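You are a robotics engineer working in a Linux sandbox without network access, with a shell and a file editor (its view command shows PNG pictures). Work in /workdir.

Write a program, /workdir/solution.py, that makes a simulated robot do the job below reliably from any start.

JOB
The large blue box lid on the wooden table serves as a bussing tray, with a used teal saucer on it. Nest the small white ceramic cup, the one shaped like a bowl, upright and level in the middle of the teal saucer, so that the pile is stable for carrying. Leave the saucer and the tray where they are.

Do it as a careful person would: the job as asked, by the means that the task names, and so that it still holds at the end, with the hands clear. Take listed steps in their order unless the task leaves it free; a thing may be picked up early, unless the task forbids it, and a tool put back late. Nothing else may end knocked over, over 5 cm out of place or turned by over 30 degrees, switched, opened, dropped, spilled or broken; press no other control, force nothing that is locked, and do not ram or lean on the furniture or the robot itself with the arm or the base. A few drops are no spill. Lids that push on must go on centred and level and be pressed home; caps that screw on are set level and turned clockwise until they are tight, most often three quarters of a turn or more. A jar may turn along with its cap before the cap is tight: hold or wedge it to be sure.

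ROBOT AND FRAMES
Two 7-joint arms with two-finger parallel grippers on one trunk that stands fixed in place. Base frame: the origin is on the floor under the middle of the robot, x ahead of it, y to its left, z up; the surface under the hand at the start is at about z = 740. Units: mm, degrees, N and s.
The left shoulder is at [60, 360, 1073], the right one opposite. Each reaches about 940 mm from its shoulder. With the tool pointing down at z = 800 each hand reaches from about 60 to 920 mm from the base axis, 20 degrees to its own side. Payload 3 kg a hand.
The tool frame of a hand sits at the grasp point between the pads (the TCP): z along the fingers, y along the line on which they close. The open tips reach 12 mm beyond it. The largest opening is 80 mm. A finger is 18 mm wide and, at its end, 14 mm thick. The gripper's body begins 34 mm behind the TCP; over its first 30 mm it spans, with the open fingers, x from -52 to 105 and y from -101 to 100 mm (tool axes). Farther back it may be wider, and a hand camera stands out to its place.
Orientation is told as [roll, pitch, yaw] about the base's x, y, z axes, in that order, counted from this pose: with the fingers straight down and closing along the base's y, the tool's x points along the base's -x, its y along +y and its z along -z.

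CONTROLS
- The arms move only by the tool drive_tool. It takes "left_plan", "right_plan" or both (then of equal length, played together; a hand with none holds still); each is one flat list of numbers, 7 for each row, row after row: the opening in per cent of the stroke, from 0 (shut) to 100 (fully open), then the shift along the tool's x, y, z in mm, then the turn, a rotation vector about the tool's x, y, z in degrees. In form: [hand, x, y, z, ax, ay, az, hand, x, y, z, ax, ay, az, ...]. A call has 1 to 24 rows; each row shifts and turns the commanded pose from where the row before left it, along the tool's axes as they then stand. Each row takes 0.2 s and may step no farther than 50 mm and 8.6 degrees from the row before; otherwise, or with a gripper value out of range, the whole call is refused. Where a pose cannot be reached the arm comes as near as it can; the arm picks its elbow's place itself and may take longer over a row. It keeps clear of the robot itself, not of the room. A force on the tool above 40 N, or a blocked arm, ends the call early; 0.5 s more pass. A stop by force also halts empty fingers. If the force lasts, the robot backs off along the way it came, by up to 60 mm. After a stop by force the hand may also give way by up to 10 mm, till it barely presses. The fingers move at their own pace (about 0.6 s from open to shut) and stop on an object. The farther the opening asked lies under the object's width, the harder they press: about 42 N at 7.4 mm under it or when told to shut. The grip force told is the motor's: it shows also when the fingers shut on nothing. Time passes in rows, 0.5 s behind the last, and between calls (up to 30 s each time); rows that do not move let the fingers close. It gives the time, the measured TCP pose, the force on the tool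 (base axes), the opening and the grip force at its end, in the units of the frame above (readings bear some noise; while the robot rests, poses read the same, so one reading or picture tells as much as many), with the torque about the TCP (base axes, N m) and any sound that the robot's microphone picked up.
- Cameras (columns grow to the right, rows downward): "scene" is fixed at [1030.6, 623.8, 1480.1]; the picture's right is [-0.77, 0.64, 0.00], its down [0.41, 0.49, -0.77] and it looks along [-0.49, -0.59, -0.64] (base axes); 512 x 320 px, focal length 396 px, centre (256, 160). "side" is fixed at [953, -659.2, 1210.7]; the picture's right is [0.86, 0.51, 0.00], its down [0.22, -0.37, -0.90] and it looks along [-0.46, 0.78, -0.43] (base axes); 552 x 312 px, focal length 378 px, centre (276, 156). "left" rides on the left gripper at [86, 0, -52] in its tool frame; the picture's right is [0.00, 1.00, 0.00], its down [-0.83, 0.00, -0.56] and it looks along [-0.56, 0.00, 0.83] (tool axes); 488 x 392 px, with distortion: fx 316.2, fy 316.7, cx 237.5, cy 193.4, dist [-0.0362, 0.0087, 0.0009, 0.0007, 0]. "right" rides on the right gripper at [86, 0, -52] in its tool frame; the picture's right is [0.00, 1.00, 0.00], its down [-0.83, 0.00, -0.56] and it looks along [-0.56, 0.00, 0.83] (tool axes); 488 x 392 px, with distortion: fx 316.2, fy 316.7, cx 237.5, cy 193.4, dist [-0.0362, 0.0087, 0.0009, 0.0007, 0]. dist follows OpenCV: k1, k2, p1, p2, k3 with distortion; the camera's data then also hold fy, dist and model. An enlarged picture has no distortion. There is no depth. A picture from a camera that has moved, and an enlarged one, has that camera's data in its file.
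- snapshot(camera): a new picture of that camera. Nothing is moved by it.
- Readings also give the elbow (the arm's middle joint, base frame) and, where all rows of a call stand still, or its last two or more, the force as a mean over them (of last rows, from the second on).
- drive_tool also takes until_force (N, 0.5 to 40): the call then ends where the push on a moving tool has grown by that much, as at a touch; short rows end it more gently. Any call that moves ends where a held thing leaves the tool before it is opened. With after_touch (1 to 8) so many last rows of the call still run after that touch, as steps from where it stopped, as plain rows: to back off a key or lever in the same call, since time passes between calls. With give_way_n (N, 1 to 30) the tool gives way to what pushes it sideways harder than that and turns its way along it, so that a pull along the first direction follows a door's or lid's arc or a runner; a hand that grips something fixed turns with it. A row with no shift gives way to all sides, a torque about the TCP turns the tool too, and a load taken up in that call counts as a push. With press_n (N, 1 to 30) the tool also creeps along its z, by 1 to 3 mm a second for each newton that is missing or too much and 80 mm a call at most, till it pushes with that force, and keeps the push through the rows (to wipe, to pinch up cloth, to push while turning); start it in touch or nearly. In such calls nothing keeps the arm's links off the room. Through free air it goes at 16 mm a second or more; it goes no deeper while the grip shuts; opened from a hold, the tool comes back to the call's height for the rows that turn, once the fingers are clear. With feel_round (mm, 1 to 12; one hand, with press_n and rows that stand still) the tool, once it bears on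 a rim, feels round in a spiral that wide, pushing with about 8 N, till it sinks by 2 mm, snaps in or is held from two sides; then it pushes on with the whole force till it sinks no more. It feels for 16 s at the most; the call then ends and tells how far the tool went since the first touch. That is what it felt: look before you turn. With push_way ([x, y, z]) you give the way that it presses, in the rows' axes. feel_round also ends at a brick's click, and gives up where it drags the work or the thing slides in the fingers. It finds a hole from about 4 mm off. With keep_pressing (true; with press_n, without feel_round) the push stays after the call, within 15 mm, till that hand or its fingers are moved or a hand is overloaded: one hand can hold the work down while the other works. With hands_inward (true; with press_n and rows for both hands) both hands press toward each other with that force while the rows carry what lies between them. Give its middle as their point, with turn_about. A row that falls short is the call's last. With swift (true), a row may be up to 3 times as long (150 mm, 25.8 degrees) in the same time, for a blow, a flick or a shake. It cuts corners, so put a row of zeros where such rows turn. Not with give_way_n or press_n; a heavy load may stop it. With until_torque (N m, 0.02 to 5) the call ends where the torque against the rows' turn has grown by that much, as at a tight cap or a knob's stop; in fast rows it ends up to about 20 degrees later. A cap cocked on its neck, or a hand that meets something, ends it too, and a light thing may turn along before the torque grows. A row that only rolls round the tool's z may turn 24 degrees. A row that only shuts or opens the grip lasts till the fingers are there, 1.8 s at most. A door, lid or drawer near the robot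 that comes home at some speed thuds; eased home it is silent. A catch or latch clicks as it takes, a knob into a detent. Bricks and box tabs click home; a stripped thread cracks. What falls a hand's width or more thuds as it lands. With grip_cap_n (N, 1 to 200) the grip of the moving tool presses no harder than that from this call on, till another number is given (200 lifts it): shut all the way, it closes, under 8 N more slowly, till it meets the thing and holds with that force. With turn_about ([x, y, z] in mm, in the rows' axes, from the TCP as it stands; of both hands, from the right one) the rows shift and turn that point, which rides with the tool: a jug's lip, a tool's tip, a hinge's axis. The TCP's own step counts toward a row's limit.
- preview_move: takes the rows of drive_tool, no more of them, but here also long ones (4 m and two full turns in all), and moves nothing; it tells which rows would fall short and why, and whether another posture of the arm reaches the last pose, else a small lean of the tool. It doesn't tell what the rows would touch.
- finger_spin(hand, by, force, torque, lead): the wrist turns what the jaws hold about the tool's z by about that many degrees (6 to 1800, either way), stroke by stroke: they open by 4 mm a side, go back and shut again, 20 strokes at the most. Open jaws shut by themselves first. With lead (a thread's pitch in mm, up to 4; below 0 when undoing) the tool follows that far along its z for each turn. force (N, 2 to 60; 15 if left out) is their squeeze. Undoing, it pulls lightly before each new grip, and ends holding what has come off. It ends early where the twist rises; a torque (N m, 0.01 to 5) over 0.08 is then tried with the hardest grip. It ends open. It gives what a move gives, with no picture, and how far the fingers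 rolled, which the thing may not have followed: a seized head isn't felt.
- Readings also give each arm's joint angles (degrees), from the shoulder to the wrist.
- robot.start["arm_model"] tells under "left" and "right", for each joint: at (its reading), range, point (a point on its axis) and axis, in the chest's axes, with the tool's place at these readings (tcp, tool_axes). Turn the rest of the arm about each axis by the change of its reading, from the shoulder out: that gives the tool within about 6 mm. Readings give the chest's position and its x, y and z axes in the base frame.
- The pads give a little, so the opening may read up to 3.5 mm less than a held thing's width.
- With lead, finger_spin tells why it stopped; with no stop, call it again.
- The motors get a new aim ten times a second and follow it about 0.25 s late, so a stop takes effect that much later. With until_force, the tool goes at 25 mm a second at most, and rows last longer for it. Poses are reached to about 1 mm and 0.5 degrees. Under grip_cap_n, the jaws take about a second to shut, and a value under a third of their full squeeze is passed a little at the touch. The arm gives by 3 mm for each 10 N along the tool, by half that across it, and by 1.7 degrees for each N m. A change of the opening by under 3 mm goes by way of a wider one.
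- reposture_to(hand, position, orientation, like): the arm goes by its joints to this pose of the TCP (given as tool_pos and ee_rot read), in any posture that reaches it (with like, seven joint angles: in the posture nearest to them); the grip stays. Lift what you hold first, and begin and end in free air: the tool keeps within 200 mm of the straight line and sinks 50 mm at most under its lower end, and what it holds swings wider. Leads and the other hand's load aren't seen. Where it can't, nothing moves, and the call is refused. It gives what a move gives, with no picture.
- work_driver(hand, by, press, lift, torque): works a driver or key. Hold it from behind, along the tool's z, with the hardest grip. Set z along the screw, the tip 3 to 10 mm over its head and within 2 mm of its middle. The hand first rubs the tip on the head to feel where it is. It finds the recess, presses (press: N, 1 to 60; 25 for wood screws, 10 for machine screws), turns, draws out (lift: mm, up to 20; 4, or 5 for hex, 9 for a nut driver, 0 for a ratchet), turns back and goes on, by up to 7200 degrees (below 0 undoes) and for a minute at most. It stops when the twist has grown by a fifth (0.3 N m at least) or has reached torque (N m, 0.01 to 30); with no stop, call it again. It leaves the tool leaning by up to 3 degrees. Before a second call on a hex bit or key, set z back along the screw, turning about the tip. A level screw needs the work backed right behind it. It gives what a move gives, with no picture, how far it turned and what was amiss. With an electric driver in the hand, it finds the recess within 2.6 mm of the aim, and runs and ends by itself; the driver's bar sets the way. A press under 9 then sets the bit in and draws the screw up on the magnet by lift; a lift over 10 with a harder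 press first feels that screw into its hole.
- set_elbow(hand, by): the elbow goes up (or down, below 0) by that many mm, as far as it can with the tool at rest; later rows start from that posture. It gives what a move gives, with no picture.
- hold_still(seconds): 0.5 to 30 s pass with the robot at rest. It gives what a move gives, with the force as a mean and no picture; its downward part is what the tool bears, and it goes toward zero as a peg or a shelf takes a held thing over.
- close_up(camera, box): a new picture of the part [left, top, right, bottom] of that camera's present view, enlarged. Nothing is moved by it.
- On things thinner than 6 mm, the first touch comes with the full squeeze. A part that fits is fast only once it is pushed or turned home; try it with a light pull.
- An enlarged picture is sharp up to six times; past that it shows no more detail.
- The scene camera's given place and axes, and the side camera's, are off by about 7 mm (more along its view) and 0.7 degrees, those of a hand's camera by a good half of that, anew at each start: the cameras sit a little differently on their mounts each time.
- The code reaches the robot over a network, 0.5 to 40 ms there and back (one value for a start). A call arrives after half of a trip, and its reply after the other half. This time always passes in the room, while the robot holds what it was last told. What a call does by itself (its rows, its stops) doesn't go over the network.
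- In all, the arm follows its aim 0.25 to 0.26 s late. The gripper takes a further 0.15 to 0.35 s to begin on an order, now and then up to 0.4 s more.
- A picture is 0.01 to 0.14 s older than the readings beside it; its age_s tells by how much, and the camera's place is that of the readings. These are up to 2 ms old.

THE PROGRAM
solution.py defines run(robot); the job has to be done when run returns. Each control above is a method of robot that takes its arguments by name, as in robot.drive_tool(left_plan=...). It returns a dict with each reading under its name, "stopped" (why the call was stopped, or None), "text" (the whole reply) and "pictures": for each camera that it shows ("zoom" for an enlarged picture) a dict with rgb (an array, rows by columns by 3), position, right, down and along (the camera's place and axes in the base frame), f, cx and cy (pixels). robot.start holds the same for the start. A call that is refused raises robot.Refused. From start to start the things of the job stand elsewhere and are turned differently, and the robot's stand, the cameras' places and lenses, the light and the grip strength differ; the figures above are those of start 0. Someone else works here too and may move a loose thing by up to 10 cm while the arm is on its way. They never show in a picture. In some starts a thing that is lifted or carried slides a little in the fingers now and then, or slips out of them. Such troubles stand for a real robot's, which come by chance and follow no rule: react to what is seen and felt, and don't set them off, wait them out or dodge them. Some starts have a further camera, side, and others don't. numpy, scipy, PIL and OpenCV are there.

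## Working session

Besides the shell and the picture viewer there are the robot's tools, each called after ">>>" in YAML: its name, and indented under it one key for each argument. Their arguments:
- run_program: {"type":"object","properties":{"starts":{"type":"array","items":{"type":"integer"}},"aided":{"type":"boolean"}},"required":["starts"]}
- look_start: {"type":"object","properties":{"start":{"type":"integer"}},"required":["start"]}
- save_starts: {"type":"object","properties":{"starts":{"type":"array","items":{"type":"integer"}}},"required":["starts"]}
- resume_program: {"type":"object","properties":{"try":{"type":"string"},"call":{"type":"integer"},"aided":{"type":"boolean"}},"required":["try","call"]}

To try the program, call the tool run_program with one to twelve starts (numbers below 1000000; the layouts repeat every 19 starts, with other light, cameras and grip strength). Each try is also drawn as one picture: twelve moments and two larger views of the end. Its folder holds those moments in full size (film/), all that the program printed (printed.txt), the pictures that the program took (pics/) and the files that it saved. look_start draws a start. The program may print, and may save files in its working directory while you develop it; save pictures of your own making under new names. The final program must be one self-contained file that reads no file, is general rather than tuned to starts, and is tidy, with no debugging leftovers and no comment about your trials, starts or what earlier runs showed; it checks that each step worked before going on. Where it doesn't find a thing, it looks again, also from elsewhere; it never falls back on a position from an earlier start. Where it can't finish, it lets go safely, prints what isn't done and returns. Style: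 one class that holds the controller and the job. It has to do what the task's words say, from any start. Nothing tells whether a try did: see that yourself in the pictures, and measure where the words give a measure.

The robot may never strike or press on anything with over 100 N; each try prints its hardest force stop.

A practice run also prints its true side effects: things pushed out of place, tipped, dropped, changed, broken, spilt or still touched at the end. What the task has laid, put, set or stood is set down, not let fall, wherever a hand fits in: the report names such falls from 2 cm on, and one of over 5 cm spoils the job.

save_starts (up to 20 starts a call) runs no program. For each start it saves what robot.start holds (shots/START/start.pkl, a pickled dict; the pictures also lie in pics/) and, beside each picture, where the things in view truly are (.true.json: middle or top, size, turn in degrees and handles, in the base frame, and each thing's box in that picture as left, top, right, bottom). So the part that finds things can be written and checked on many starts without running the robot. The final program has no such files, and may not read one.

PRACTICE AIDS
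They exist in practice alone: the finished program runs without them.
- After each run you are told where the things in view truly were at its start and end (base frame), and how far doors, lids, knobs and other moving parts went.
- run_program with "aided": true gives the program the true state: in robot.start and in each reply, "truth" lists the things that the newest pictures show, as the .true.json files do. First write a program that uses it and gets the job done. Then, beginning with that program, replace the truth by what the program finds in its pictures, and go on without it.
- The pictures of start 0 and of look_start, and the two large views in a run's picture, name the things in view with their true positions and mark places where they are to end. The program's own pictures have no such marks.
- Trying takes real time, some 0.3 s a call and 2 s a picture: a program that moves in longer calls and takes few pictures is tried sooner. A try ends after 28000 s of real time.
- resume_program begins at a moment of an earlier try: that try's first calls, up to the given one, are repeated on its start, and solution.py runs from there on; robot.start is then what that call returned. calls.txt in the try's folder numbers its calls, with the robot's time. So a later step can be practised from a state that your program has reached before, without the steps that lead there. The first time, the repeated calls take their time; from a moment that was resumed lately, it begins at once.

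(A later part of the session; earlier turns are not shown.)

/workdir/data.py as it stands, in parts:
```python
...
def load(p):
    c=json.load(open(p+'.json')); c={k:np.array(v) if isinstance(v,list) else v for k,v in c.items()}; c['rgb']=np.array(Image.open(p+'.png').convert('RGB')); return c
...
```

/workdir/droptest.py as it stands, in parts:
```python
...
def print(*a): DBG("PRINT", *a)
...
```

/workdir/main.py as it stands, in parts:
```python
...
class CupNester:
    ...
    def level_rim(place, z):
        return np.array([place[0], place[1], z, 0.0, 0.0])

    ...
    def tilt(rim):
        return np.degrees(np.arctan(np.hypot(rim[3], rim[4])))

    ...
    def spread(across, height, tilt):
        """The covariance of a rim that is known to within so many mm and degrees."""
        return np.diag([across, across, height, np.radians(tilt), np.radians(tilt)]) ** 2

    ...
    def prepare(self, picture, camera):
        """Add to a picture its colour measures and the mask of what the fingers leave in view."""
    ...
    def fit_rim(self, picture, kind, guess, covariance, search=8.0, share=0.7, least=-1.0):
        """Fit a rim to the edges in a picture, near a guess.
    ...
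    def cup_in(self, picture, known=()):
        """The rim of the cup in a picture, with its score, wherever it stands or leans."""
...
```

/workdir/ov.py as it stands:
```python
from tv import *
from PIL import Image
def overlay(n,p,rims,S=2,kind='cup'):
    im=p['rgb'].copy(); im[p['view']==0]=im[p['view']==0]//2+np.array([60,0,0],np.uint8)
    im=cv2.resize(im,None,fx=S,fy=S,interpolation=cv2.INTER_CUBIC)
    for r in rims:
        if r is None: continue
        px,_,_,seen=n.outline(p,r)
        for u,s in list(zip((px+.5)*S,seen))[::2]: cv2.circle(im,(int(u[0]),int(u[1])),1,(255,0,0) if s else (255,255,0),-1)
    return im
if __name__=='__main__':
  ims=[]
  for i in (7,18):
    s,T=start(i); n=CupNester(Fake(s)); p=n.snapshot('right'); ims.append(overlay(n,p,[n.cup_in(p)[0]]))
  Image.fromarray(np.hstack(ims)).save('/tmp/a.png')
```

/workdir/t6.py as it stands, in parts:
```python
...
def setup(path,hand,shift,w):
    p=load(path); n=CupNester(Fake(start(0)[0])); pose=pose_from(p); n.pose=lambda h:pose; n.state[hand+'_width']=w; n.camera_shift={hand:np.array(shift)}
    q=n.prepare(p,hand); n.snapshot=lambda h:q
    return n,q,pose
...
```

>>> run_program:
  starts: [190,419,743,1258,2721,31416,27183,57721,141421,173205,223607,662607]

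```text
start 190: the program ran to its end; ended at 96 s after 81 calls; force stops 0; side effects: none; picture: runs/016_start190/film.png
truly, at the start (base frame, mm): dip dish middle [660.0, 356.0, 765.0], turned -140.0 degrees; trinket dish middle [750.0, -200.0, 789.0], turned -90.0 degrees; box lid middle [750.0, -200.0, 758.0], turned -90.0 degrees
truly, at the end (base frame, mm): dip dish middle [750.0, -201.0, 806.0], turned -177.0 degrees; trinket dish middle [750.0, -200.0, 789.0], turned -90.0 degrees; box lid middle [750.0, -200.0, 758.0], turned -90.0 degrees; top turn clip middle [900.0, -156.0, 757.0], turned to 0.0 degrees (shut 0.0, open 90.0)
truly, parts that move: cream candle key slides from 0 (shut) to 2 (open) mm: -0 at the start, -0 to -0 on the way, -0 at the end; green candle key slides from 0 (shut) to 2 (open) mm: -0 at the start, -0 to -0 on the way, -0 at the end; left framing table drawer slides from 0 (shut) to 685 (open) mm: 0 at the start, 0 to 0 on the way, 0 at the end; right turn clip turns from 0 (shut) to 90 (open) degrees: 0 at the start, 0 to 0 on the way, 0 at the end; top turn clip turns from 0 (shut) to 90 (open) degrees: 0 at the start, 0 to 0 on the way, 0 at the end; walnut frame easel leg turns from 0 (shut) to 32 (open) degrees: -0 at the start, -0 to -0 on the way, -0 at the end; left turn clip turns from 0 (shut) to 90 (open) degrees: 0 at the start, 0 to 0 on the way, 0 at the end; bottom turn clip turns from 0 (shut) to 90 (open) degrees: 0 at the start, 0 to 0 on the way, 0 at the end
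The rim is not between the fingers; looking again.
The cup is 0.6 mm from the saucer's middle and tilts 1.0 degrees.
Done: the cup is nested in the saucer.

start 419: the program ran to its end; ended at 48 s after 43 calls; force stops 0; side effects: none; picture: runs/016_start419/film.png
truly, at the start (base frame, mm): dip dish middle [760.0, 120.0, 765.0], turned 108.0 degrees; trinket dish middle [750.0, -200.0, 789.0], turned -90.0 degrees
truly, at the end (base frame, mm): dip dish middle [749.0, -201.0, 806.0], turned 87.0 degrees; trinket dish middle [749.0, -201.0, 789.0], turned -90.0 degrees; box lid middle [750.0, -200.0, 758.0], turned -90.0 degrees; top turn clip middle [900.0, -156.0, 757.0], turned to 0.0 degrees (shut 0.0, open 90.0)
truly, parts that move: cream candle key slides from 0 (shut) to 2 (open) mm: -0 at the start, -0 to -0 on the way, -0 at the end; right turn clip turns from 0 (shut) to 90 (open) degrees: 0 at the start, 0 to 0 on the way, 0 at the end; top turn clip turns from 0 (shut) to 90 (open) degrees: 0 at the start, 0 to 0 on the way, 0 at the end; walnut frame easel leg turns from 0 (shut) to 32 (open) degrees: -0 at the start, -0 to -0 on the way, -0 at the end; green candle key slides from 0 (shut) to 2 (open) mm: -0 at the start, -0 to -0 on the way, -0 at the end; left framing table drawer slides from 0 (shut) to 685 (open) mm: 0 at the start, 0 to 0 on the way, 0 at the end; left turn clip turns from 0 (shut) to 90 (open) degrees: 0 at the start, 0 to 0 on the way, 0 at the end
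The cup is 0.7 mm from the saucer's middle and tilts 0.7 degrees.
Done: the cup is nested in the saucer.

start 743: the program ran to its end; ended at 87 s after 69 calls; force stops 0; side effects: none; picture: runs/016_start743/film.png
truly, at the start (base frame, mm): dip dish middle [827.0, 325.0, 765.0], turned -93.0 degrees; trinket dish middle [750.0, -200.0, 789.0], turned -90.0 degrees; box lid middle [750.0, -200.0, 758.0], turned -90.0 degrees
truly, at the end (base frame, mm): dip dish middle [751.0, -199.0, 806.0], turned -132.0 degrees; trinket dish middle [751.0, -199.0, 789.0], turned -91.0 degrees; box lid middle [750.0, -200.0, 758.0], turned -90.0 degrees; top turn clip middle [900.0, -156.0, 757.0], turned to 0.0 degrees (shut 0.0, open 90.0)
truly, parts that move: cream candle key slides from 0 (shut) to 2 (open) mm: -0 at the start, -0 to -0 on the way, -0 at the end; green candle key slides from 0 (shut) to 2 (open) mm: -0 at the start, -0 to -0 on the way, -0 at the end; left framing table drawer slides from 0 (shut) to 685 (open) mm: 0 at the start, 0 to 0 on the way, 0 at the end; right turn clip turns from 0 (shut) to 90 (open) degrees: 0 at the start, 0 to 0 on the way, 0 at the end; top turn clip turns from 0 (shut) to 90 (open) degrees: 0 at the start, 0 to 0 on the way, 0 at the end; walnut frame easel leg turns from 0 (shut) to 32 (open) degrees: -0 at the start, -0 to -0 on the way, -0 at the end; left turn clip turns from 0 (shut) to 90 (open) degrees: 0 at the start, 0 to 0 on the way, 0 at the end; bottom turn clip turns from 0 (shut) to 90 (open) degrees: 0 at the start, 0 to 0 on the way, 0 at the end
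The cup is 0.6 mm from the saucer's middle and tilts 0.5 degrees.
Done: the cup is nested in the saucer.

start 1258: the program ran to its end; ended at 62 s after 51 calls; force stops 0; side effects: none; picture: runs/016_start1258/film.png
truly, at the start (base frame, mm): dip dish middle [725.0, 263.0, 765.0], turned -53.0 degrees; trinket dish middle [700.0, -150.0, 789.0], turned -90.0 degrees; box lid middle [700.0, -150.0, 758.0], turned -90.0 degrees; top rail middle [930.0, -350.0, 957.0], turned 78.0 degrees
truly, at the end (base frame, mm): dip dish middle [699.0, -149.0, 806.0], turned -81.0 degrees; trinket dish middle [699.0, -149.0, 789.0], turned -90.0 degrees; box lid middle [700.0, -150.0, 758.0], turned -90.0 degrees; top turn clip middle [850.0, -106.0, 757.0], turned to 0.0 degrees (shut 0.0, open 90.0)
truly, parts that move: cream candle key slides from 0 (shut) to 2 (open) mm: -0 at the start, -0 to -0 on the way, -0 at the end; green candle key slides from 0 (shut) to 2 (open) mm: -0 at the start, -0 to -0 on the way, -0 at the end; left framing table drawer slides from 0 (shut) to 685 (open) mm: 0 at the start, 0 to 0 on the way, 0 at the end; right turn clip turns from 0 (shut) to 90 (open) degrees: 0 at the start, 0 to 0 on the way, 0 at the end; top turn clip turns from 0 (shut) to 90 (open) degrees: 0 at the start, 0 to 0 on the way, 0 at the end; walnut frame easel leg turns from 0 (shut) to 32 (open) degrees: -0 at the start, -0 to -0 on the way, -0 at the end; left turn clip turns from 0 (shut) to 90 (open) degrees: 0 at the start, 0 to 0 on the way, 0 at the end; bottom turn clip turns from 0 (shut) to 90 (open) degrees: 0 at the start, 0 to 0 on the way, 0 at the end
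The cup is 0.8 mm from the saucer's middle and tilts 1.2 degrees.
Done: the cup is nested in the saucer.

start 2721: the program ran to its end; ended at 74 s after 62 calls; force stops 0; side effects: none; picture: runs/016_start2721/film.png
truly, at the start (base frame, mm): dip dish middle [725.0, 263.0, 765.0], turned -53.0 degrees; trinket dish middle [700.0, -150.0, 789.0], turned -90.0 degrees; box lid middle [700.0, -150.0, 758.0], turned -90.0 degrees; top rail middle [930.0, -350.0, 957.0], turned 78.0 degrees
truly, at the end (base frame, mm): dip dish middle [699.0, -149.0, 806.0], turned -86.0 degrees; trinket dish middle [699.0, -149.0, 789.0], turned -90.0 degrees; box lid middle [700.0, -150.0, 758.0], turned -90.0 degrees; top turn clip middle [850.0, -106.0, 757.0], turned to 0.0 degrees (shut 0.0, open 90.0)
truly, parts that move: cream candle key slides from 0 (shut) to 2 (open) mm: -0 at the start, -0 to -0 on the way, -0 at the end; green candle key slides from 0 (shut) to 2 (open) mm: -0 at the start, -0 to -0 on the way, -0 at the end; left framing table drawer slides from 0 (shut) to 685 (open) mm: 0 at the start, 0 to 0 on the way, 0 at the end; right turn clip turns from 0 (shut) to 90 (open) degrees: 0 at the start, 0 to 0 on the way, 0 at the end; top turn clip turns from 0 (shut) to 90 (open) degrees: 0 at the start, 0 to 0 on the way, 0 at the end; walnut frame easel leg turns from 0 (shut) to 32 (open) degrees: -0 at the start, -0 to -0 on the way, -0 at the end; left turn clip turns from 0 (shut) to 90 (open) degrees: 0 at the start, 0 to 0 on the way, 0 at the end; bottom turn clip turns from 0 (shut) to 90 (open) degrees: 0 at the start, 0 to 0 on the way, 0 at the end
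The rim is not between the fingers; looking again.
The cup is 0.9 mm from the saucer's middle and tilts 0.8 degrees.
Done: the cup is nested in the saucer.

start 31416: the program ran to its end; ended at 83 s after 67 calls; force stops 0; side effects: none; picture: runs/016_start31416/film.png
truly, at the start (base frame, mm): dip dish middle [755.0, 333.0, 765.0], turned -163.0 degrees; trinket dish middle [800.0, -200.0, 789.0], turned -90.0 degrees
truly, at the end (base frame, mm): dip dish middle [800.0, -202.0, 806.0], turned 157.0 degrees; trinket dish middle [800.0, -202.0, 789.0], turned -92.0 degrees; box lid middle [800.0, -200.0, 758.0], turned -90.0 degrees; top turn clip middle [950.0, -156.0, 757.0], turned to 0.0 degrees (shut 0.0, open 90.0)
truly, parts that move: cream candle key slides from 0 (shut) to 2 (open) mm: -0 at the start, -0 to -0 on the way, -0 at the end; green candle key slides from 0 (shut) to 2 (open) mm: -0 at the start, -0 to -0 on the way, -0 at the end; left framing table drawer slides from 0 (shut) to 685 (open) mm: 0 at the start, 0 to 0 on the way, 0 at the end; top turn clip turns from 0 (shut) to 90 (open) degrees: 0 at the start, 0 to 0 on the way, 0 at the end; right turn clip turns from 0 (shut) to 90 (open) degrees: 0 at the start, 0 to 0 on the way, 0 at the end; walnut frame easel leg turns from 0 (shut) to 32 (open) degrees: -0 at the start, -0 to -0 on the way, -0 at the end; left turn clip turns from 0 (shut) to 90 (open) degrees: 0 at the start, 0 to 0 on the way, 0 at the end; bottom turn clip turns from 0 (shut) to 90 (open) degrees: 0 at the start, 0 to 0 on the way, 0 at the end
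The cup is 1.2 mm from the saucer's middle and tilts 0.6 degrees.
Done: the cup is nested in the saucer.

start 27183: the program ran to its end; ended at 127 s after 101 calls; force stops 0; side effects: none; picture: runs/016_start27183/film.png
truly, at the start (base frame, mm): dip dish middle [850.0, 343.0, 765.0], turned -130.0 degrees; trinket dish middle [800.0, -200.0, 789.0], turned -90.0 degrees; box lid middle [800.0, -200.0, 758.0], turned -90.0 degrees
truly, at the end (base frame, mm): dip dish middle [799.0, -201.0, 806.0], turned -165.0 degrees; trinket dish middle [799.0, -201.0, 789.0], turned -90.0 degrees; box lid middle [800.0, -200.0, 758.0], turned -90.0 degrees; top turn clip middle [950.0, -156.0, 757.0], turned to 0.0 degrees (shut 0.0, open 90.0)
truly, parts that move: cream candle key slides from 0 (shut) to 2 (open) mm: -0 at the start, -0 to -0 on the way, -0 at the end; green candle key slides from 0 (shut) to 2 (open) mm: -0 at the start, -0 to -0 on the way, -0 at the end; left framing table drawer slides from 0 (shut) to 685 (open) mm: 0 at the start, 0 to 0 on the way, 0 at the end; right turn clip turns from 0 (shut) to 90 (open) degrees: 0 at the start, 0 to 0 on the way, 0 at the end; top turn clip turns from 0 (shut) to 90 (open) degrees: 0 at the start, 0 to 0 on the way, 0 at the end; walnut frame easel leg turns from 0 (shut) to 32 (open) degrees: -0 at the start, -0 to -0 on the way, -0 at the end; left turn clip turns from 0 (shut) to 90 (open) degrees: 0 at the start, 0 to 0 on the way, 0 at the end; bottom turn clip turns from 0 (shut) to 90 (open) degrees: 0 at the start, 0 to 0 on the way, 0 at the end
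The cup slid in the fingers; standing it down for a new hold.
The cup slid in the fingers; standing it down for a new hold.
The cup slid in the fingers; standing it down for a new hold.
The cup is 0.8 mm from the saucer's middle and tilts 0.5 degrees.
Done: the cup is nested in the saucer.

start 57721: the program ran to its end; ended at 62 s after 50 calls; force stops 0; side effects: none; picture: runs/016_start57721/film.png
truly, at the start (base frame, mm): dip dish middle [691.0, 418.0, 765.0], turned -7.0 degrees; trinket dish middle [700.0, -150.0, 789.0], turned -90.0 degrees; box lid middle [700.0, -150.0, 758.0], turned -90.0 degrees; cream candle key middle [850.0, 320.0, 760.0], slid to -0.0 (shut 0.0, open 2.0); flameless candle middle [880.0, 320.0, 791.0], turned -90.0 degrees; green candle key middle [870.0, 430.0, 760.0], slid to -0.0 (shut 0.0, open 2.0); top turn clip middle [850.0, -106.0, 757.0], turned to 0.0 degrees (shut 0.0, open 90.0); top rail middle [930.0, -350.0, 957.0], turned 78.0 degrees
truly, at the end (base frame, mm): dip dish middle [698.0, -149.0, 806.0], turned -52.0 degrees; trinket dish middle [698.0, -149.0, 789.0], turned -90.0 degrees; box lid middle [700.0, -150.0, 758.0], turned -90.0 degrees; top turn clip middle [850.0, -106.0, 757.0], turned to 0.0 degrees (shut 0.0, open 90.0)
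truly, parts that move: cream candle key slides from 0 (shut) to 2 (open) mm: -0 at the start, -0 to -0 on the way, -0 at the end; green candle key slides from 0 (shut) to 2 (open) mm: -0 at the start, -0 to -0 on the way, -0 at the end; top turn clip turns from 0 (shut) to 90 (open) degrees: 0 at the start, 0 to 0 on the way, 0 at the end; minute hand turns from 0 (shut) to 360 (open) degrees: 0 at the start, 0 to 0 on the way, 0 at the end; second hand turns from 0 (shut) to 360 (open) degrees: -0 at the start, -0 to -0 on the way, -0 at the end; hour hand turns from 0 (shut) to 360 (open) degrees: -0 at the start, -0 to -0 on the way, -0 at the end; left framing table drawer slides from 0 (shut) to 685 (open) mm: 0 at the start, 0 to 0 on the way, 0 at the end; right turn clip turns from 0 (shut) to 90 (open) degrees: 0 at the start, 0 to 0 on the way, 0 at the end
The cup is 1.1 mm from the saucer's middle and tilts 1.2 degrees.
Done: the cup is nested in the saucer.

start 141421: the program ran to its end; ended at 72 s after 56 calls; force stops 0; side effects: none; picture: runs/016_start141421/film.png
truly, at the start (base frame, mm): dip dish middle [725.0, 263.0, 765.0], turned -53.0 degrees; trinket dish middle [700.0, -150.0, 789.0], turned -90.0 degrees; box lid middle [700.0, -150.0, 758.0], turned -90.0 degrees; cream candle key middle [850.0, 320.0, 760.0], slid to -0.0 (shut 0.0, open 2.0); top rail middle [930.0, -350.0, 957.0], turned 78.0 degrees; flameless candle middle [880.0, 320.0, 791.0], turned -90.0 degrees; green candle key middle [870.0, 430.0, 760.0], slid to -0.0 (shut 0.0, open 2.0); flameless candle middle [900.0, 430.0, 806.0], turned -90.0 degrees; top turn clip middle [850.0, -106.0, 757.0], turned to 0.0 degrees (shut 0.0, open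 90.0); glazed beach photo middle [930.0, -350.0, 853.0], turned 78.0 degrees
truly, at the end (base frame, mm): dip dish middle [700.0, -148.0, 806.0], turned -77.0 degrees; trinket dish middle [700.0, -148.0, 789.0], turned -90.0 degrees; box lid middle [700.0, -150.0, 758.0], turned -90.0 degrees; top turn clip middle [850.0, -106.0, 757.0], turned to 0.0 degrees (shut 0.0, open 90.0)
truly, parts that move: cream candle key slides from 0 (shut) to 2 (open) mm: -0 at the start, -0 to -0 on the way, -0 at the end; green candle key slides from 0 (shut) to 2 (open) mm: -0 at the start, -0 to -0 on the way, -0 at the end; top turn clip turns from 0 (shut) to 90 (open) degrees: 0 at the start, 0 to 0 on the way, 0 at the end; left framing table drawer slides from 0 (shut) to 685 (open) mm: 0 at the start, 0 to 0 on the way, 0 at the end; right turn clip turns from 0 (shut) to 90 (open) degrees: 0 at the start, 0 to 0 on the way, 0 at the end; walnut frame easel leg turns from 0 (shut) to 32 (open) degrees: -0 at the start, -0 to -0 on the way, -0 at the end; left turn clip turns from 0 (shut) to 90 (open) degrees: 0 at the start, 0 to 0 on the way, 0 at the end; bottom turn clip turns from 0 (shut) to 90 (open) degrees: 0 at the start, 0 to 0 on the way, 0 at the end
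The cup is 1.0 mm from the saucer's middle and tilts 0.5 degrees.
The cup is 1.3 mm from the saucer's middle and tilts 0.4 degrees.
Done: the cup is nested in the saucer.

start 173205: the program ran to its end; ended at 48 s after 43 calls; force stops 0; side effects: none; picture: runs/016_start173205/film.png
truly, at the start (base frame, mm): dip dish middle [760.0, 120.0, 765.0], turned 108.0 degrees; trinket dish middle [750.0, -200.0, 789.0], turned -90.0 degrees; box lid middle [750.0, -200.0, 758.0], turned -90.0 degrees
truly, at the end (base frame, mm): dip dish middle [750.0, -200.0, 806.0], turned 86.0 degrees; trinket dish middle [750.0, -200.0, 789.0], turned -90.0 degrees; box lid middle [750.0, -200.0, 758.0], turned -90.0 degrees; top turn clip middle [900.0, -156.0, 757.0], turned to 0.0 degrees (shut 0.0, open 90.0)
truly, parts that move: cream candle key slides from 0 (shut) to 2 (open) mm: -0 at the start, -0 to -0 on the way, -0 at the end; top turn clip turns from 0 (shut) to 90 (open) degrees: 0 at the start, 0 to 0 on the way, 0 at the end; right turn clip turns from 0 (shut) to 90 (open) degrees: 0 at the start, 0 to 0 on the way, 0 at the end; walnut frame easel leg turns from 0 (shut) to 32 (open) degrees: -0 at the start, -0 to -0 on the way, -0 at the end; green candle key slides from 0 (shut) to 2 (open) mm: -0 at the start, -0 to -0 on the way, -0 at the end; left framing table drawer slides from 0 (shut) to 685 (open) mm: 0 at the start, 0 to 0 on the way, 0 at the end; left turn clip turns from 0 (shut) to 90 (open) degrees: 0 at the start, 0 to 0 on the way, 0 at the end; bottom turn clip turns from 0 (shut) to 90 (open) degrees: 0 at the start, 0 to 0 on the way, 0 at the end
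The cup is 1.0 mm from the saucer's middle and tilts 1.2 degrees.
Done: the cup is nested in the saucer.

start 223607: the program ran to its end; ended at 48 s after 44 calls; force stops 0; side effects: none; picture: runs/016_start223607/film.png
truly, at the start (base frame, mm): dip dish middle [620.0, 83.0, 765.0], turned 126.0 degrees; trinket dish middle [700.0, -250.0, 789.0], turned -90.0 degrees; box lid middle [700.0, -250.0, 758.0], turned -90.0 degrees; flameless candle middle [880.0, 220.0, 791.0], turned -90.0 degrees; cream candle key middle [849.0, 220.0, 760.0], slid to -0.0 (shut 0.0, open 2.0); flameless candle middle [900.0, 330.0, 806.0], turned -90.0 degrees; green candle key middle [870.0, 330.0, 760.0], slid to -0.0 (shut 0.0, open 2.0)
truly, at the end (base frame, mm): dip dish middle [699.0, -250.0, 806.0], turned 100.0 degrees; trinket dish middle [699.0, -250.0, 789.0], turned -90.0 degrees; box lid middle [700.0, -250.0, 758.0], turned -90.0 degrees; top turn clip middle [850.0, -206.0, 757.0], turned to 0.0 degrees (shut 0.0, open 90.0)
truly, parts that move: cream candle key slides from 0 (shut) to 2 (open) mm: -0 at the start, -0 to -0 on the way, -0 at the end; green candle key slides from 0 (shut) to 2 (open) mm: -0 at the start, -0 to -0 on the way, -0 at the end; top turn clip turns from 0 (shut) to 90 (open) degrees: 0 at the start, 0 to 0 on the way, 0 at the end; right turn clip turns from 0 (shut) to 90 (open) degrees: 0 at the start, 0 to 0 on the way, 0 at the end; left framing table drawer slides from 0 (shut) to 685 (open) mm: 0 at the start, 0 to 0 on the way, 0 at the end; walnut frame easel leg turns from 0 (shut) to 32 (open) degrees: -0 at the start, -0 to -0 on the way, -0 at the end; left turn clip turns from 0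 (shut) to 90 (open) degrees: 0 at the start, 0 to 0 on the way, 0 at the end; bottom turn clip turns from 0 (shut) to 90 (open) degrees: 0 at the start, 0 to 0 on the way, 0 at the end
The cup is 0.8 mm from the saucer's middle and tilts 1.4 degrees.
Done: the cup is nested in the saucer.

start 662607: the program ran to its end; ended at 112 s after 88 calls; force stops 0; side effects: none; picture: runs/016_start662607/film.png
truly, at the start (base frame, mm): dip dish middle [760.0, 120.0, 765.0], turned 108.0 degrees; trinket dish middle [750.0, -200.0, 789.0], turned -90.0 degrees; box lid middle [750.0, -200.0, 758.0], turned -90.0 degrees; cream candle key middle [899.0, 270.0, 760.0], slid to -0.0 (shut 0.0, open 2.0); flameless candle middle [930.0, 270.0, 791.0], turned -90.0 degrees; flameless candle middle [950.0, 380.0, 806.0], turned -90.0 degrees; green candle key middle [920.0, 380.0, 760.0], slid to -0.0 (shut 0.0, open 2.0); top rail middle [980.0, -400.0, 957.0], turned 78.0 degrees
truly, at the end (base frame, mm): dip dish middle [749.0, -199.0, 806.0], turned 77.0 degrees; trinket dish middle [749.0, -199.0, 789.0], turned -90.0 degrees; box lid middle [750.0, -200.0, 758.0], turned -90.0 degrees; top turn clip middle [900.0, -156.0, 757.0], turned to 0.0 degrees (shut 0.0, open 90.0)
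truly, parts that move: cream candle key slides from 0 (shut) to 2 (open) mm: -0 at the start, -0 to -0 on the way, -0 at the end; green candle key slides from 0 (shut) to 2 (open) mm: -0 at the start, -0 to -0 on the way, -0 at the end; top turn clip turns from 0 (shut) to 90 (open) degrees: 0 at the start, 0 to 0 on the way, 0 at the end; right turn clip turns from 0 (shut) to 90 (open) degrees: 0 at the start, 0 to 0 on the way, 0 at the end; walnut frame easel leg turns from 0 (shut) to 32 (open) degrees: -0 at the start, -0 to -0 on the way, -0 at the end; left framing table drawer slides from 0 (shut) to 685 (open) mm: 0 at the start, 0 to 0 on the way, 0 at the end; left turn clip turns from 0 (shut) to 90 (open) degrees: 0 at the start, 0 to 0 on the way, 0 at the end; bottom turn clip turns from 0 (shut) to 90 (open) degrees: 0 at the start, 0 to 0 on the way, 0 at the end
The rim is not between the fingers; looking again.
The cup is 0.9 mm from the saucer's middle and tilts 0.9 degrees.
Done: the cup is nested in the saucer.
```

```bash
cd /workdir && ls runs/016_start141421/pics | grep png | tail -14 | tr '\n' ' '; echo; tail -16 runs/016_start141421/calls.txt; ls runs/016_start662607/pics | grep png | tr '\n' ' '; cat runs/016_start662607/calls.txt | awk '{printf "%s:%s ", $2,$4}'
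```

```text
033_side.png 035_left.png 038_left.png 039_left.png 045_left.png 049_right.png 052_right.png 054_right.png 055_right.png 058_right.png 059_zoom.png 063_right.png 065_right.png 066_zoom.png 
41 47.1 s drive_tool
42 47.2 s snapshot
43 49.7 s drive_tool
44 49.7 s snapshot
45 52.3 s drive_tool
46 52.3 s snapshot
47 53.2 s snapshot
48 58.5 s drive_tool
49 58.5 s snapshot
50 62.6 s close_up
51 62.8 s preview_move
52 66.6 s drive_tool
53 66.6 s snapshot
54 71.2 s drive_tool
55 71.2 s snapshot
56 71.7 s close_up
000_left.png 000_right.png 000_scene.png 000_side.png 001_left.png 002_right.png 003_scene.png 004_side.png 005_left.png 006_right.png 007_zoom.png 016_right.png 019_right.png 021_right.png 022_right.png 023_scene.png 024_side.png 030_right.png 033_right.png 040_left.png 045_left.png 047_left.png 048_left.png 049_scene.png 050_side.png 056_left.png 059_left.png 062_left.png 063_scene.png 064_side.png 069_left.png 073_right.png 074_scene.png 075_side.png 081_right.png 084_right.png 085_scene.png 086_side.png 088_right.png 091_right.png 092_right.png 098_right.png 099_right.png 102_right.png 103_zoom.png 0.1:snapshot 0.2:snapshot 0.2:snapshot 0.3:snapshot 1.4:snapshot 1.4:snapshot 4.4:close_up 7.3:drive_tool 8.8:drive_tool 10.5:drive_tool 13.6:drive_tool 15.2:drive_tool 16.9:drive_tool 16.9:snapshot 19.2:drive_tool 19.2:snapshot 21.5:drive_tool 21.5:snapshot 21.9:snapshot 22.6:snapshot 22.6:snapshot 23.0:preview_move 24.7:drive_tool 27.6:drive_tool 28.3:drive_tool 28.4:snapshot 29.8:drive_tool 32.1:drive_tool 32.1:snapshot 37.3:drive_tool 40.2:drive_tool 41.7:drive_tool 43.4:drive_tool 43.4:snapshot 45.6:drive_tool 47.1:drive_tool 48.9:drive_tool 48.9:snapshot 51.3:drive_tool 51.4:snapshot 51.7:snapshot 52.1:snapshot 52.2:snapshot 52.5:preview_move 54.2:drive_tool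 56.9:drive_tool 57.6:drive_tool 57.6:snapshot 59.5:drive_tool 61.2:drive_tool 61.2:snapshot 64.5:drive_tool 64.6:snapshot 64.7:snapshot 64.8:snapshot 67.8:drive_tool 69.5:drive_tool 71.7:drive_tool 71.7:snapshot 76.6:drive_tool 80.7:drive_tool 80.7:snapshot 81.3:snapshot 81.4:snapshot 81.9:preview_move 83.6:drive_tool 86.5:drive_tool 87.2:drive_tool 87.2:snapshot 89.1:drive_tool 90.8:drive_tool 90.8:snapshot 91.0:snapshot 91.0:snapshot 94.1:drive_tool 94.1:snapshot 96.5:drive_tool 96.5:snapshot 96.6:snapshot 98.4:drive_tool 101.1:drive_tool 102.8:drive_tool 105.1:drive_tool 105.1:snapshot 105.7:snapshot 110.9:drive_tool 110.9:snapshot 111.5:close_up 
```

View /workdir/runs/016_start662607/film.png

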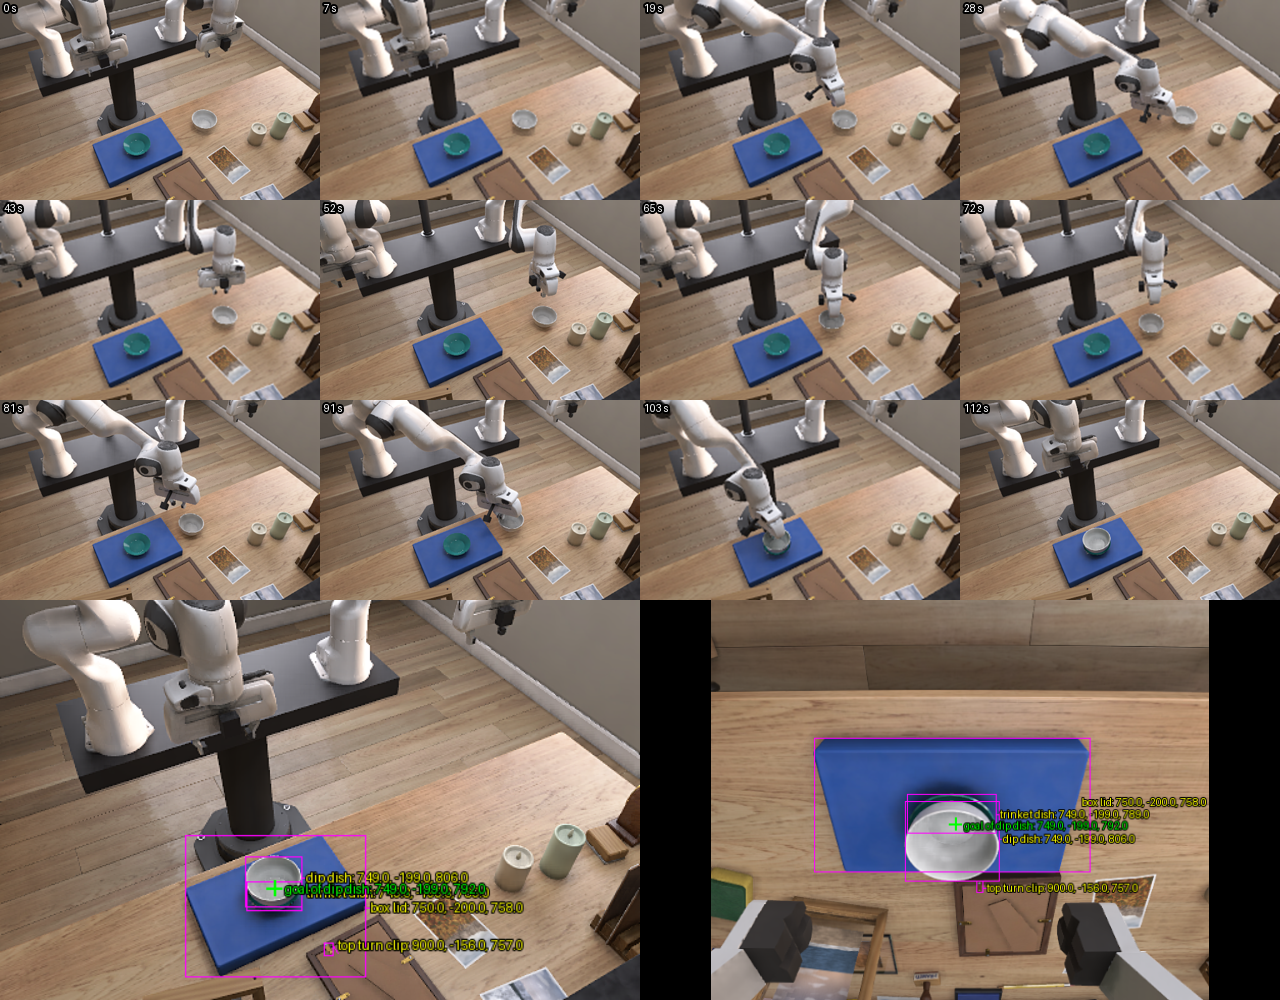

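```bash
cd /workdir && cat > t11.py <<'E'
from t6 import *
ims=[]
for a,b in (('058','059'),('065','066')):
    d='runs/016_start141421/pics/'
    n,q,pose=setup(d+a+'_right','right',[0,0,0],80.0)
    n.saucer=n.level_rim([700,-149],800); n.tray=np.array([[600,-305],[800,-305],[800,5],[600,5]],np.float32)
    r,s=n.cup_in(q); print(r,n.tilt(r),s)
    z=n.prepare(load(d+b+'_zoom'),'right')
    r2,s2=n.fit_rim(z,'cup',r,n.spread(10,6,8),search=5.0); print(r2,n.tilt(r2),s2)
    ims+= [overlay(n,q,[r],1),cv2.resize(overlay(n,z,[r2],1),(488,392))]
Image.fromarray(np.vstack([np.hstack(ims[:2]),np.hstack(ims[2:])])).save('/tmp/a.png')
E
python t11.py
```

```text
[ 680.3 -143.9  839.4   -0.2   -0. ] 14.084879545564574 0.7303523594065088
[ 679.5 -143.6  840.    -0.2   -0. ] 13.062666946603049 0.6953559027777778
[ 697.2 -143.6  833.8   -0.    -0. ] 1.3272643130346315 0.832606401687865
[ 697.8 -143.6  832.7   -0.    -0. ] 1.1266035637363419 0.8471071031358507
```

View /tmp/a.png

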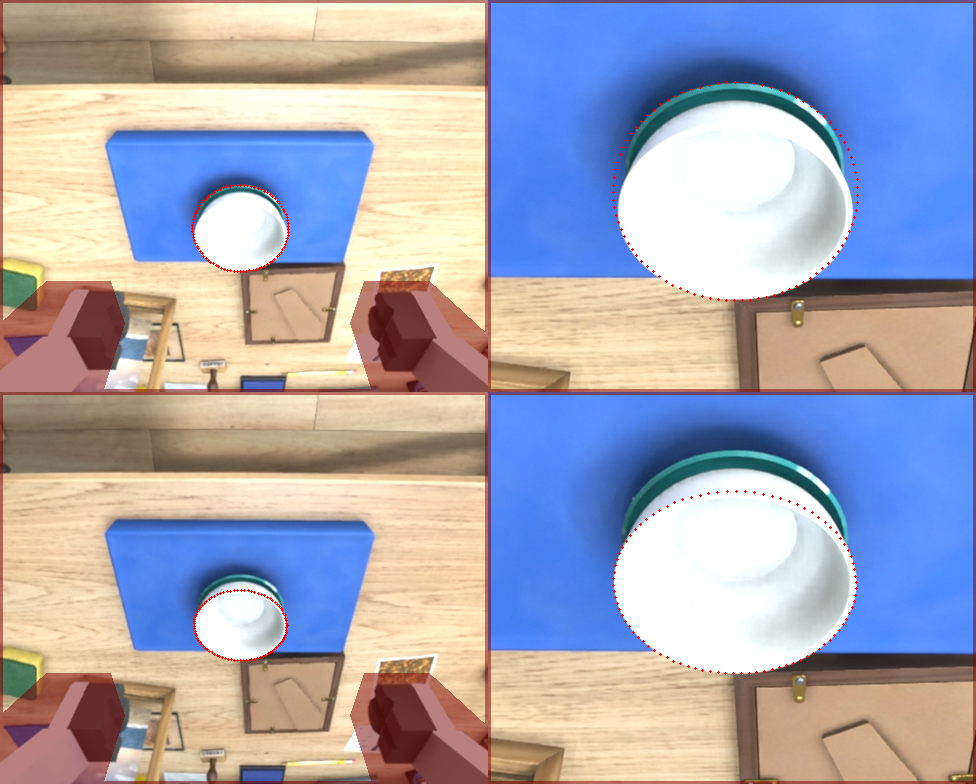

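>>> save_starts:
  starts: [8000,8001,8002,8003,8004,8005,8006,8007,8008,8009,8010,8011,8012,8013,8014,8015,8016,8017,8018,8019]

```text
shots/8000: start.pkl, pics/000_scene.true.json, pics/000_right.true.json, pics/000_left.true.json, pics/000_side.true.json
shots/8001: start.pkl, pics/000_scene.true.json, pics/000_right.true.json, pics/000_left.true.json, pics/000_side.true.json
shots/8002: start.pkl, pics/000_scene.true.json, pics/000_right.true.json, pics/000_left.true.json, pics/000_side.true.json
shots/8003: start.pkl, pics/000_scene.true.json, pics/000_right.true.json, pics/000_left.true.json, pics/000_side.true.json
shots/8004: start.pkl, pics/000_scene.true.json, pics/000_right.true.json, pics/000_left.true.json, pics/000_side.true.json
shots/8005: start.pkl, pics/000_scene.true.json, pics/000_right.true.json, pics/000_left.true.json, pics/000_side.true.json
shots/8006: start.pkl, pics/000_scene.true.json, pics/000_right.true.json, pics/000_left.true.json, pics/000_side.true.json
shots/8007: start.pkl, pics/000_scene.true.json, pics/000_right.true.json, pics/000_left.true.json, pics/000_side.true.json
shots/8008: start.pkl, pics/000_scene.true.json, pics/000_right.true.json, pics/000_left.true.json, pics/000_side.true.json
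shots/8009: start.pkl, pics/000_scene.true.json, pics/000_right.true.json, pics/000_left.true.json, pics/000_side.true.json
shots/8010: start.pkl, pics/000_scene.true.json, pics/000_right.true.json, pics/000_left.true.json, pics/000_side.true.json
shots/8011: start.pkl, pics/000_scene.true.json, pics/000_right.true.json, pics/000_left.true.json, pics/000_side.true.json
shots/8012: start.pkl, pics/000_scene.true.json, pics/000_right.true.json, pics/000_left.true.json, pics/000_side.true.json
shots/8013: start.pkl, pics/000_scene.true.json, pics/000_right.true.json, pics/000_left.true.json, pics/000_side.true.json
shots/8014: start.pkl, pics/000_scene.true.json, pics/000_right.true.json, pics/000_left.true.json, pics/000_side.true.json
shots/8015: start.pkl, pics/000_scene.true.json, pics/000_right.true.json, pics/000_left.true.json, pics/000_side.true.json
shots/8016: start.pkl, pics/000_scene.true.json, pics/000_right.true.json, pics/000_left.true.json, pics/000_side.true.json
shots/8017: start.pkl, pics/000_scene.true.json, pics/000_right.true.json, pics/000_left.true.json, pics/000_side.true.json
shots/8018: start.pkl, pics/000_scene.true.json, pics/000_right.true.json, pics/000_left.true.json, pics/000_side.true.json
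shots/8019: start.pkl, pics/000_scene.true.json, pics/000_right.true.json, pics/000_left.true.json, pics/000_side.true.json
```

>>> save_starts:
  starts: [8020,8021,8022,8023,8024,8025,8026,8027,8028,8029,8030,8031,8032,8033,8034,8035,8036,8037,8038,8039]

```text
shots/8020: start.pkl, pics/000_scene.true.json, pics/000_right.true.json, pics/000_left.true.json, pics/000_side.true.json
shots/8021: start.pkl, pics/000_scene.true.json, pics/000_right.true.json, pics/000_left.true.json, pics/000_side.true.json
shots/8022: start.pkl, pics/000_scene.true.json, pics/000_right.true.json, pics/000_left.true.json, pics/000_side.true.json
shots/8023: start.pkl, pics/000_scene.true.json, pics/000_right.true.json, pics/000_left.true.json, pics/000_side.true.json
shots/8024: start.pkl, pics/000_scene.true.json, pics/000_right.true.json, pics/000_left.true.json, pics/000_side.true.json
shots/8025: start.pkl, pics/000_scene.true.json, pics/000_right.true.json, pics/000_left.true.json, pics/000_side.true.json
shots/8026: start.pkl, pics/000_scene.true.json, pics/000_right.true.json, pics/000_left.true.json, pics/000_side.true.json
shots/8027: start.pkl, pics/000_scene.true.json, pics/000_right.true.json, pics/000_left.true.json, pics/000_side.true.json
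shots/8028: start.pkl, pics/000_scene.true.json, pics/000_right.true.json, pics/000_left.true.json, pics/000_side.true.json
shots/8029: start.pkl, pics/000_scene.true.json, pics/000_right.true.json, pics/000_left.true.json, pics/000_side.true.json
shots/8030: start.pkl, pics/000_scene.true.json, pics/000_right.true.json, pics/000_left.true.json, pics/000_side.true.json
shots/8031: start.pkl, pics/000_scene.true.json, pics/000_right.true.json, pics/000_left.true.json, pics/000_side.true.json
shots/8032: start.pkl, pics/000_scene.true.json, pics/000_right.true.json, pics/000_left.true.json, pics/000_side.true.json
shots/8033: start.pkl, pics/000_scene.true.json, pics/000_right.true.json, pics/000_left.true.json, pics/000_side.true.json
shots/8034: start.pkl, pics/000_scene.true.json, pics/000_right.true.json, pics/000_left.true.json, pics/000_side.true.json
shots/8035: start.pkl, pics/000_scene.true.json, pics/000_right.true.json, pics/000_left.true.json, pics/000_side.true.json
shots/8036: start.pkl, pics/000_scene.true.json, pics/000_right.true.json, pics/000_left.true.json, pics/000_side.true.json
shots/8037: start.pkl, pics/000_scene.true.json, pics/000_right.true.json, pics/000_left.true.json, pics/000_side.true.json
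shots/8038: start.pkl, pics/000_scene.true.json, pics/000_right.true.json, pics/000_left.true.json, pics/000_side.true.json
shots/8039: start.pkl, pics/000_scene.true.json, pics/000_right.true.json, pics/000_left.true.json, pics/000_side.true.json
```

>>> save_starts:
  starts: [8040,8041,8042,8043,8044,8045,8046,8047,8048,8049,8050,8051,8052,8053,8054,8055,8056,8057,8058,8059]

```text
shots/8040: start.pkl, pics/000_scene.true.json, pics/000_right.true.json, pics/000_left.true.json, pics/000_side.true.json
shots/8041: start.pkl, pics/000_scene.true.json, pics/000_right.true.json, pics/000_left.true.json, pics/000_side.true.json
shots/8042: start.pkl, pics/000_scene.true.json, pics/000_right.true.json, pics/000_left.true.json, pics/000_side.true.json
shots/8043: start.pkl, pics/000_scene.true.json, pics/000_right.true.json, pics/000_left.true.json, pics/000_side.true.json
shots/8044: start.pkl, pics/000_scene.true.json, pics/000_right.true.json, pics/000_left.true.json, pics/000_side.true.json
shots/8045: start.pkl, pics/000_scene.true.json, pics/000_right.true.json, pics/000_left.true.json, pics/000_side.true.json
shots/8046: start.pkl, pics/000_scene.true.json, pics/000_right.true.json, pics/000_left.true.json, pics/000_side.true.json
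shots/8047: start.pkl, pics/000_scene.true.json, pics/000_right.true.json, pics/000_left.true.json, pics/000_side.true.json
shots/8048: start.pkl, pics/000_scene.true.json, pics/000_right.true.json, pics/000_left.true.json, pics/000_side.true.json
shots/8049: start.pkl, pics/000_scene.true.json, pics/000_right.true.json, pics/000_left.true.json, pics/000_side.true.json
shots/8050: start.pkl, pics/000_scene.true.json, pics/000_right.true.json, pics/000_left.true.json, pics/000_side.true.json
shots/8051: start.pkl, pics/000_scene.true.json, pics/000_right.true.json, pics/000_left.true.json, pics/000_side.true.json
shots/8052: start.pkl, pics/000_scene.true.json, pics/000_right.true.json, pics/000_left.true.json, pics/000_side.true.json
shots/8053: start.pkl, pics/000_scene.true.json, pics/000_right.true.json, pics/000_left.true.json, pics/000_side.true.json
shots/8054: start.pkl, pics/000_scene.true.json, pics/000_right.true.json, pics/000_left.true.json, pics/000_side.true.json
shots/8055: start.pkl, pics/000_scene.true.json, pics/000_right.true.json, pics/000_left.true.json, pics/000_side.true.json
shots/8056: start.pkl, pics/000_scene.true.json, pics/000_right.true.json, pics/000_left.true.json, pics/000_side.true.json
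shots/8057: start.pkl, pics/000_scene.true.json, pics/000_right.true.json, pics/000_left.true.json, pics/000_side.true.json
shots/8058: start.pkl, pics/000_scene.true.json, pics/000_right.true.json, pics/000_left.true.json, pics/000_side.true.json
shots/8059: start.pkl, pics/000_scene.true.json, pics/000_right.true.json, pics/000_left.true.json, pics/000_side.true.json
```

>>> save_starts:
  starts: [8060,8061,8062,8063,8064,8065,8066,8067,8068,8069,8070,8071,8072,8073,8074,8075,8076,8077,8078,8079]

```text
shots/8060: start.pkl, pics/000_scene.true.json, pics/000_right.true.json, pics/000_left.true.json, pics/000_side.true.json
shots/8061: start.pkl, pics/000_scene.true.json, pics/000_right.true.json, pics/000_left.true.json, pics/000_side.true.json
shots/8062: start.pkl, pics/000_scene.true.json, pics/000_right.true.json, pics/000_left.true.json, pics/000_side.true.json
shots/8063: start.pkl, pics/000_scene.true.json, pics/000_right.true.json, pics/000_left.true.json, pics/000_side.true.json
shots/8064: start.pkl, pics/000_scene.true.json, pics/000_right.true.json, pics/000_left.true.json, pics/000_side.true.json
shots/8065: start.pkl, pics/000_scene.true.json, pics/000_right.true.json, pics/000_left.true.json, pics/000_side.true.json
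shots/8066: start.pkl, pics/000_scene.true.json, pics/000_right.true.json, pics/000_left.true.json, pics/000_side.true.json
shots/8067: start.pkl, pics/000_scene.true.json, pics/000_right.true.json, pics/000_left.true.json, pics/000_side.true.json
shots/8068: start.pkl, pics/000_scene.true.json, pics/000_right.true.json, pics/000_left.true.json, pics/000_side.true.json
shots/8069: start.pkl, pics/000_scene.true.json, pics/000_right.true.json, pics/000_left.true.json, pics/000_side.true.json
shots/8070: start.pkl, pics/000_scene.true.json, pics/000_right.true.json, pics/000_left.true.json, pics/000_side.true.json
shots/8071: start.pkl, pics/000_scene.true.json, pics/000_right.true.json, pics/000_left.true.json, pics/000_side.true.json
shots/8072: start.pkl, pics/000_scene.true.json, pics/000_right.true.json, pics/000_left.true.json, pics/000_side.true.json
shots/8073: start.pkl, pics/000_scene.true.json, pics/000_right.true.json, pics/000_left.true.json, pics/000_side.true.json
shots/8074: start.pkl, pics/000_scene.true.json, pics/000_right.true.json, pics/000_left.true.json, pics/000_side.true.json
shots/8075: start.pkl, pics/000_scene.true.json, pics/000_right.true.json, pics/000_left.true.json, pics/000_side.true.json
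shots/8076: start.pkl, pics/000_scene.true.json, pics/000_right.true.json, pics/000_left.true.json, pics/000_side.true.json
shots/8077: start.pkl, pics/000_scene.true.json, pics/000_right.true.json, pics/000_left.true.json, pics/000_side.true.json
shots/8078: start.pkl, pics/000_scene.true.json, pics/000_right.true.json, pics/000_left.true.json, pics/000_side.true.json
shots/8079: start.pkl, pics/000_scene.true.json, pics/000_right.true.json, pics/000_left.true.json, pics/000_side.true.json
```

>>> save_starts:
  starts: [8080,8081,8082,8083,8084,8085,8086,8087,8088,8089,8090,8091,8092,8093,8094,8095,8096,8097,8098,8099]

```text
shots/8080: start.pkl, pics/000_scene.true.json, pics/000_right.true.json, pics/000_left.true.json, pics/000_side.true.json
shots/8081: start.pkl, pics/000_scene.true.json, pics/000_right.true.json, pics/000_left.true.json, pics/000_side.true.json
shots/8082: start.pkl, pics/000_scene.true.json, pics/000_right.true.json, pics/000_left.true.json, pics/000_side.true.json
shots/8083: start.pkl, pics/000_scene.true.json, pics/000_right.true.json, pics/000_left.true.json, pics/000_side.true.json
shots/8084: start.pkl, pics/000_scene.true.json, pics/000_right.true.json, pics/000_left.true.json, pics/000_side.true.json
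shots/8085: start.pkl, pics/000_scene.true.json, pics/000_right.true.json, pics/000_left.true.json, pics/000_side.true.json
shots/8086: start.pkl, pics/000_scene.true.json, pics/000_right.true.json, pics/000_left.true.json, pics/000_side.true.json
shots/8087: start.pkl, pics/000_scene.true.json, pics/000_right.true.json, pics/000_left.true.json, pics/000_side.true.json
shots/8088: start.pkl, pics/000_scene.true.json, pics/000_right.true.json, pics/000_left.true.json, pics/000_side.true.json
shots/8089: start.pkl, pics/000_scene.true.json, pics/000_right.true.json, pics/000_left.true.json, pics/000_side.true.json
shots/8090: start.pkl, pics/000_scene.true.json, pics/000_right.true.json, pics/000_left.true.json, pics/000_side.true.json
shots/8091: start.pkl, pics/000_scene.true.json, pics/000_right.true.json, pics/000_left.true.json, pics/000_side.true.json
shots/8092: start.pkl, pics/000_scene.true.json, pics/000_right.true.json, pics/000_left.true.json, pics/000_side.true.json
shots/8093: start.pkl, pics/000_scene.true.json, pics/000_right.true.json, pics/000_left.true.json, pics/000_side.true.json
shots/8094: start.pkl, pics/000_scene.true.json, pics/000_right.true.json, pics/000_left.true.json, pics/000_side.true.json
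shots/8095: start.pkl, pics/000_scene.true.json, pics/000_right.true.json, pics/000_left.true.json, pics/000_side.true.json
shots/8096: start.pkl, pics/000_scene.true.json, pics/000_right.true.json, pics/000_left.true.json, pics/000_side.true.json
shots/8097: start.pkl, pics/000_scene.true.json, pics/000_right.true.json, pics/000_left.true.json, pics/000_side.true.json
shots/8098: start.pkl, pics/000_scene.true.json, pics/000_right.true.json, pics/000_left.true.json, pics/000_side.true.json
shots/8099: start.pkl, pics/000_scene.true.json, pics/000_right.true.json, pics/000_left.true.json, pics/000_side.true.json
```

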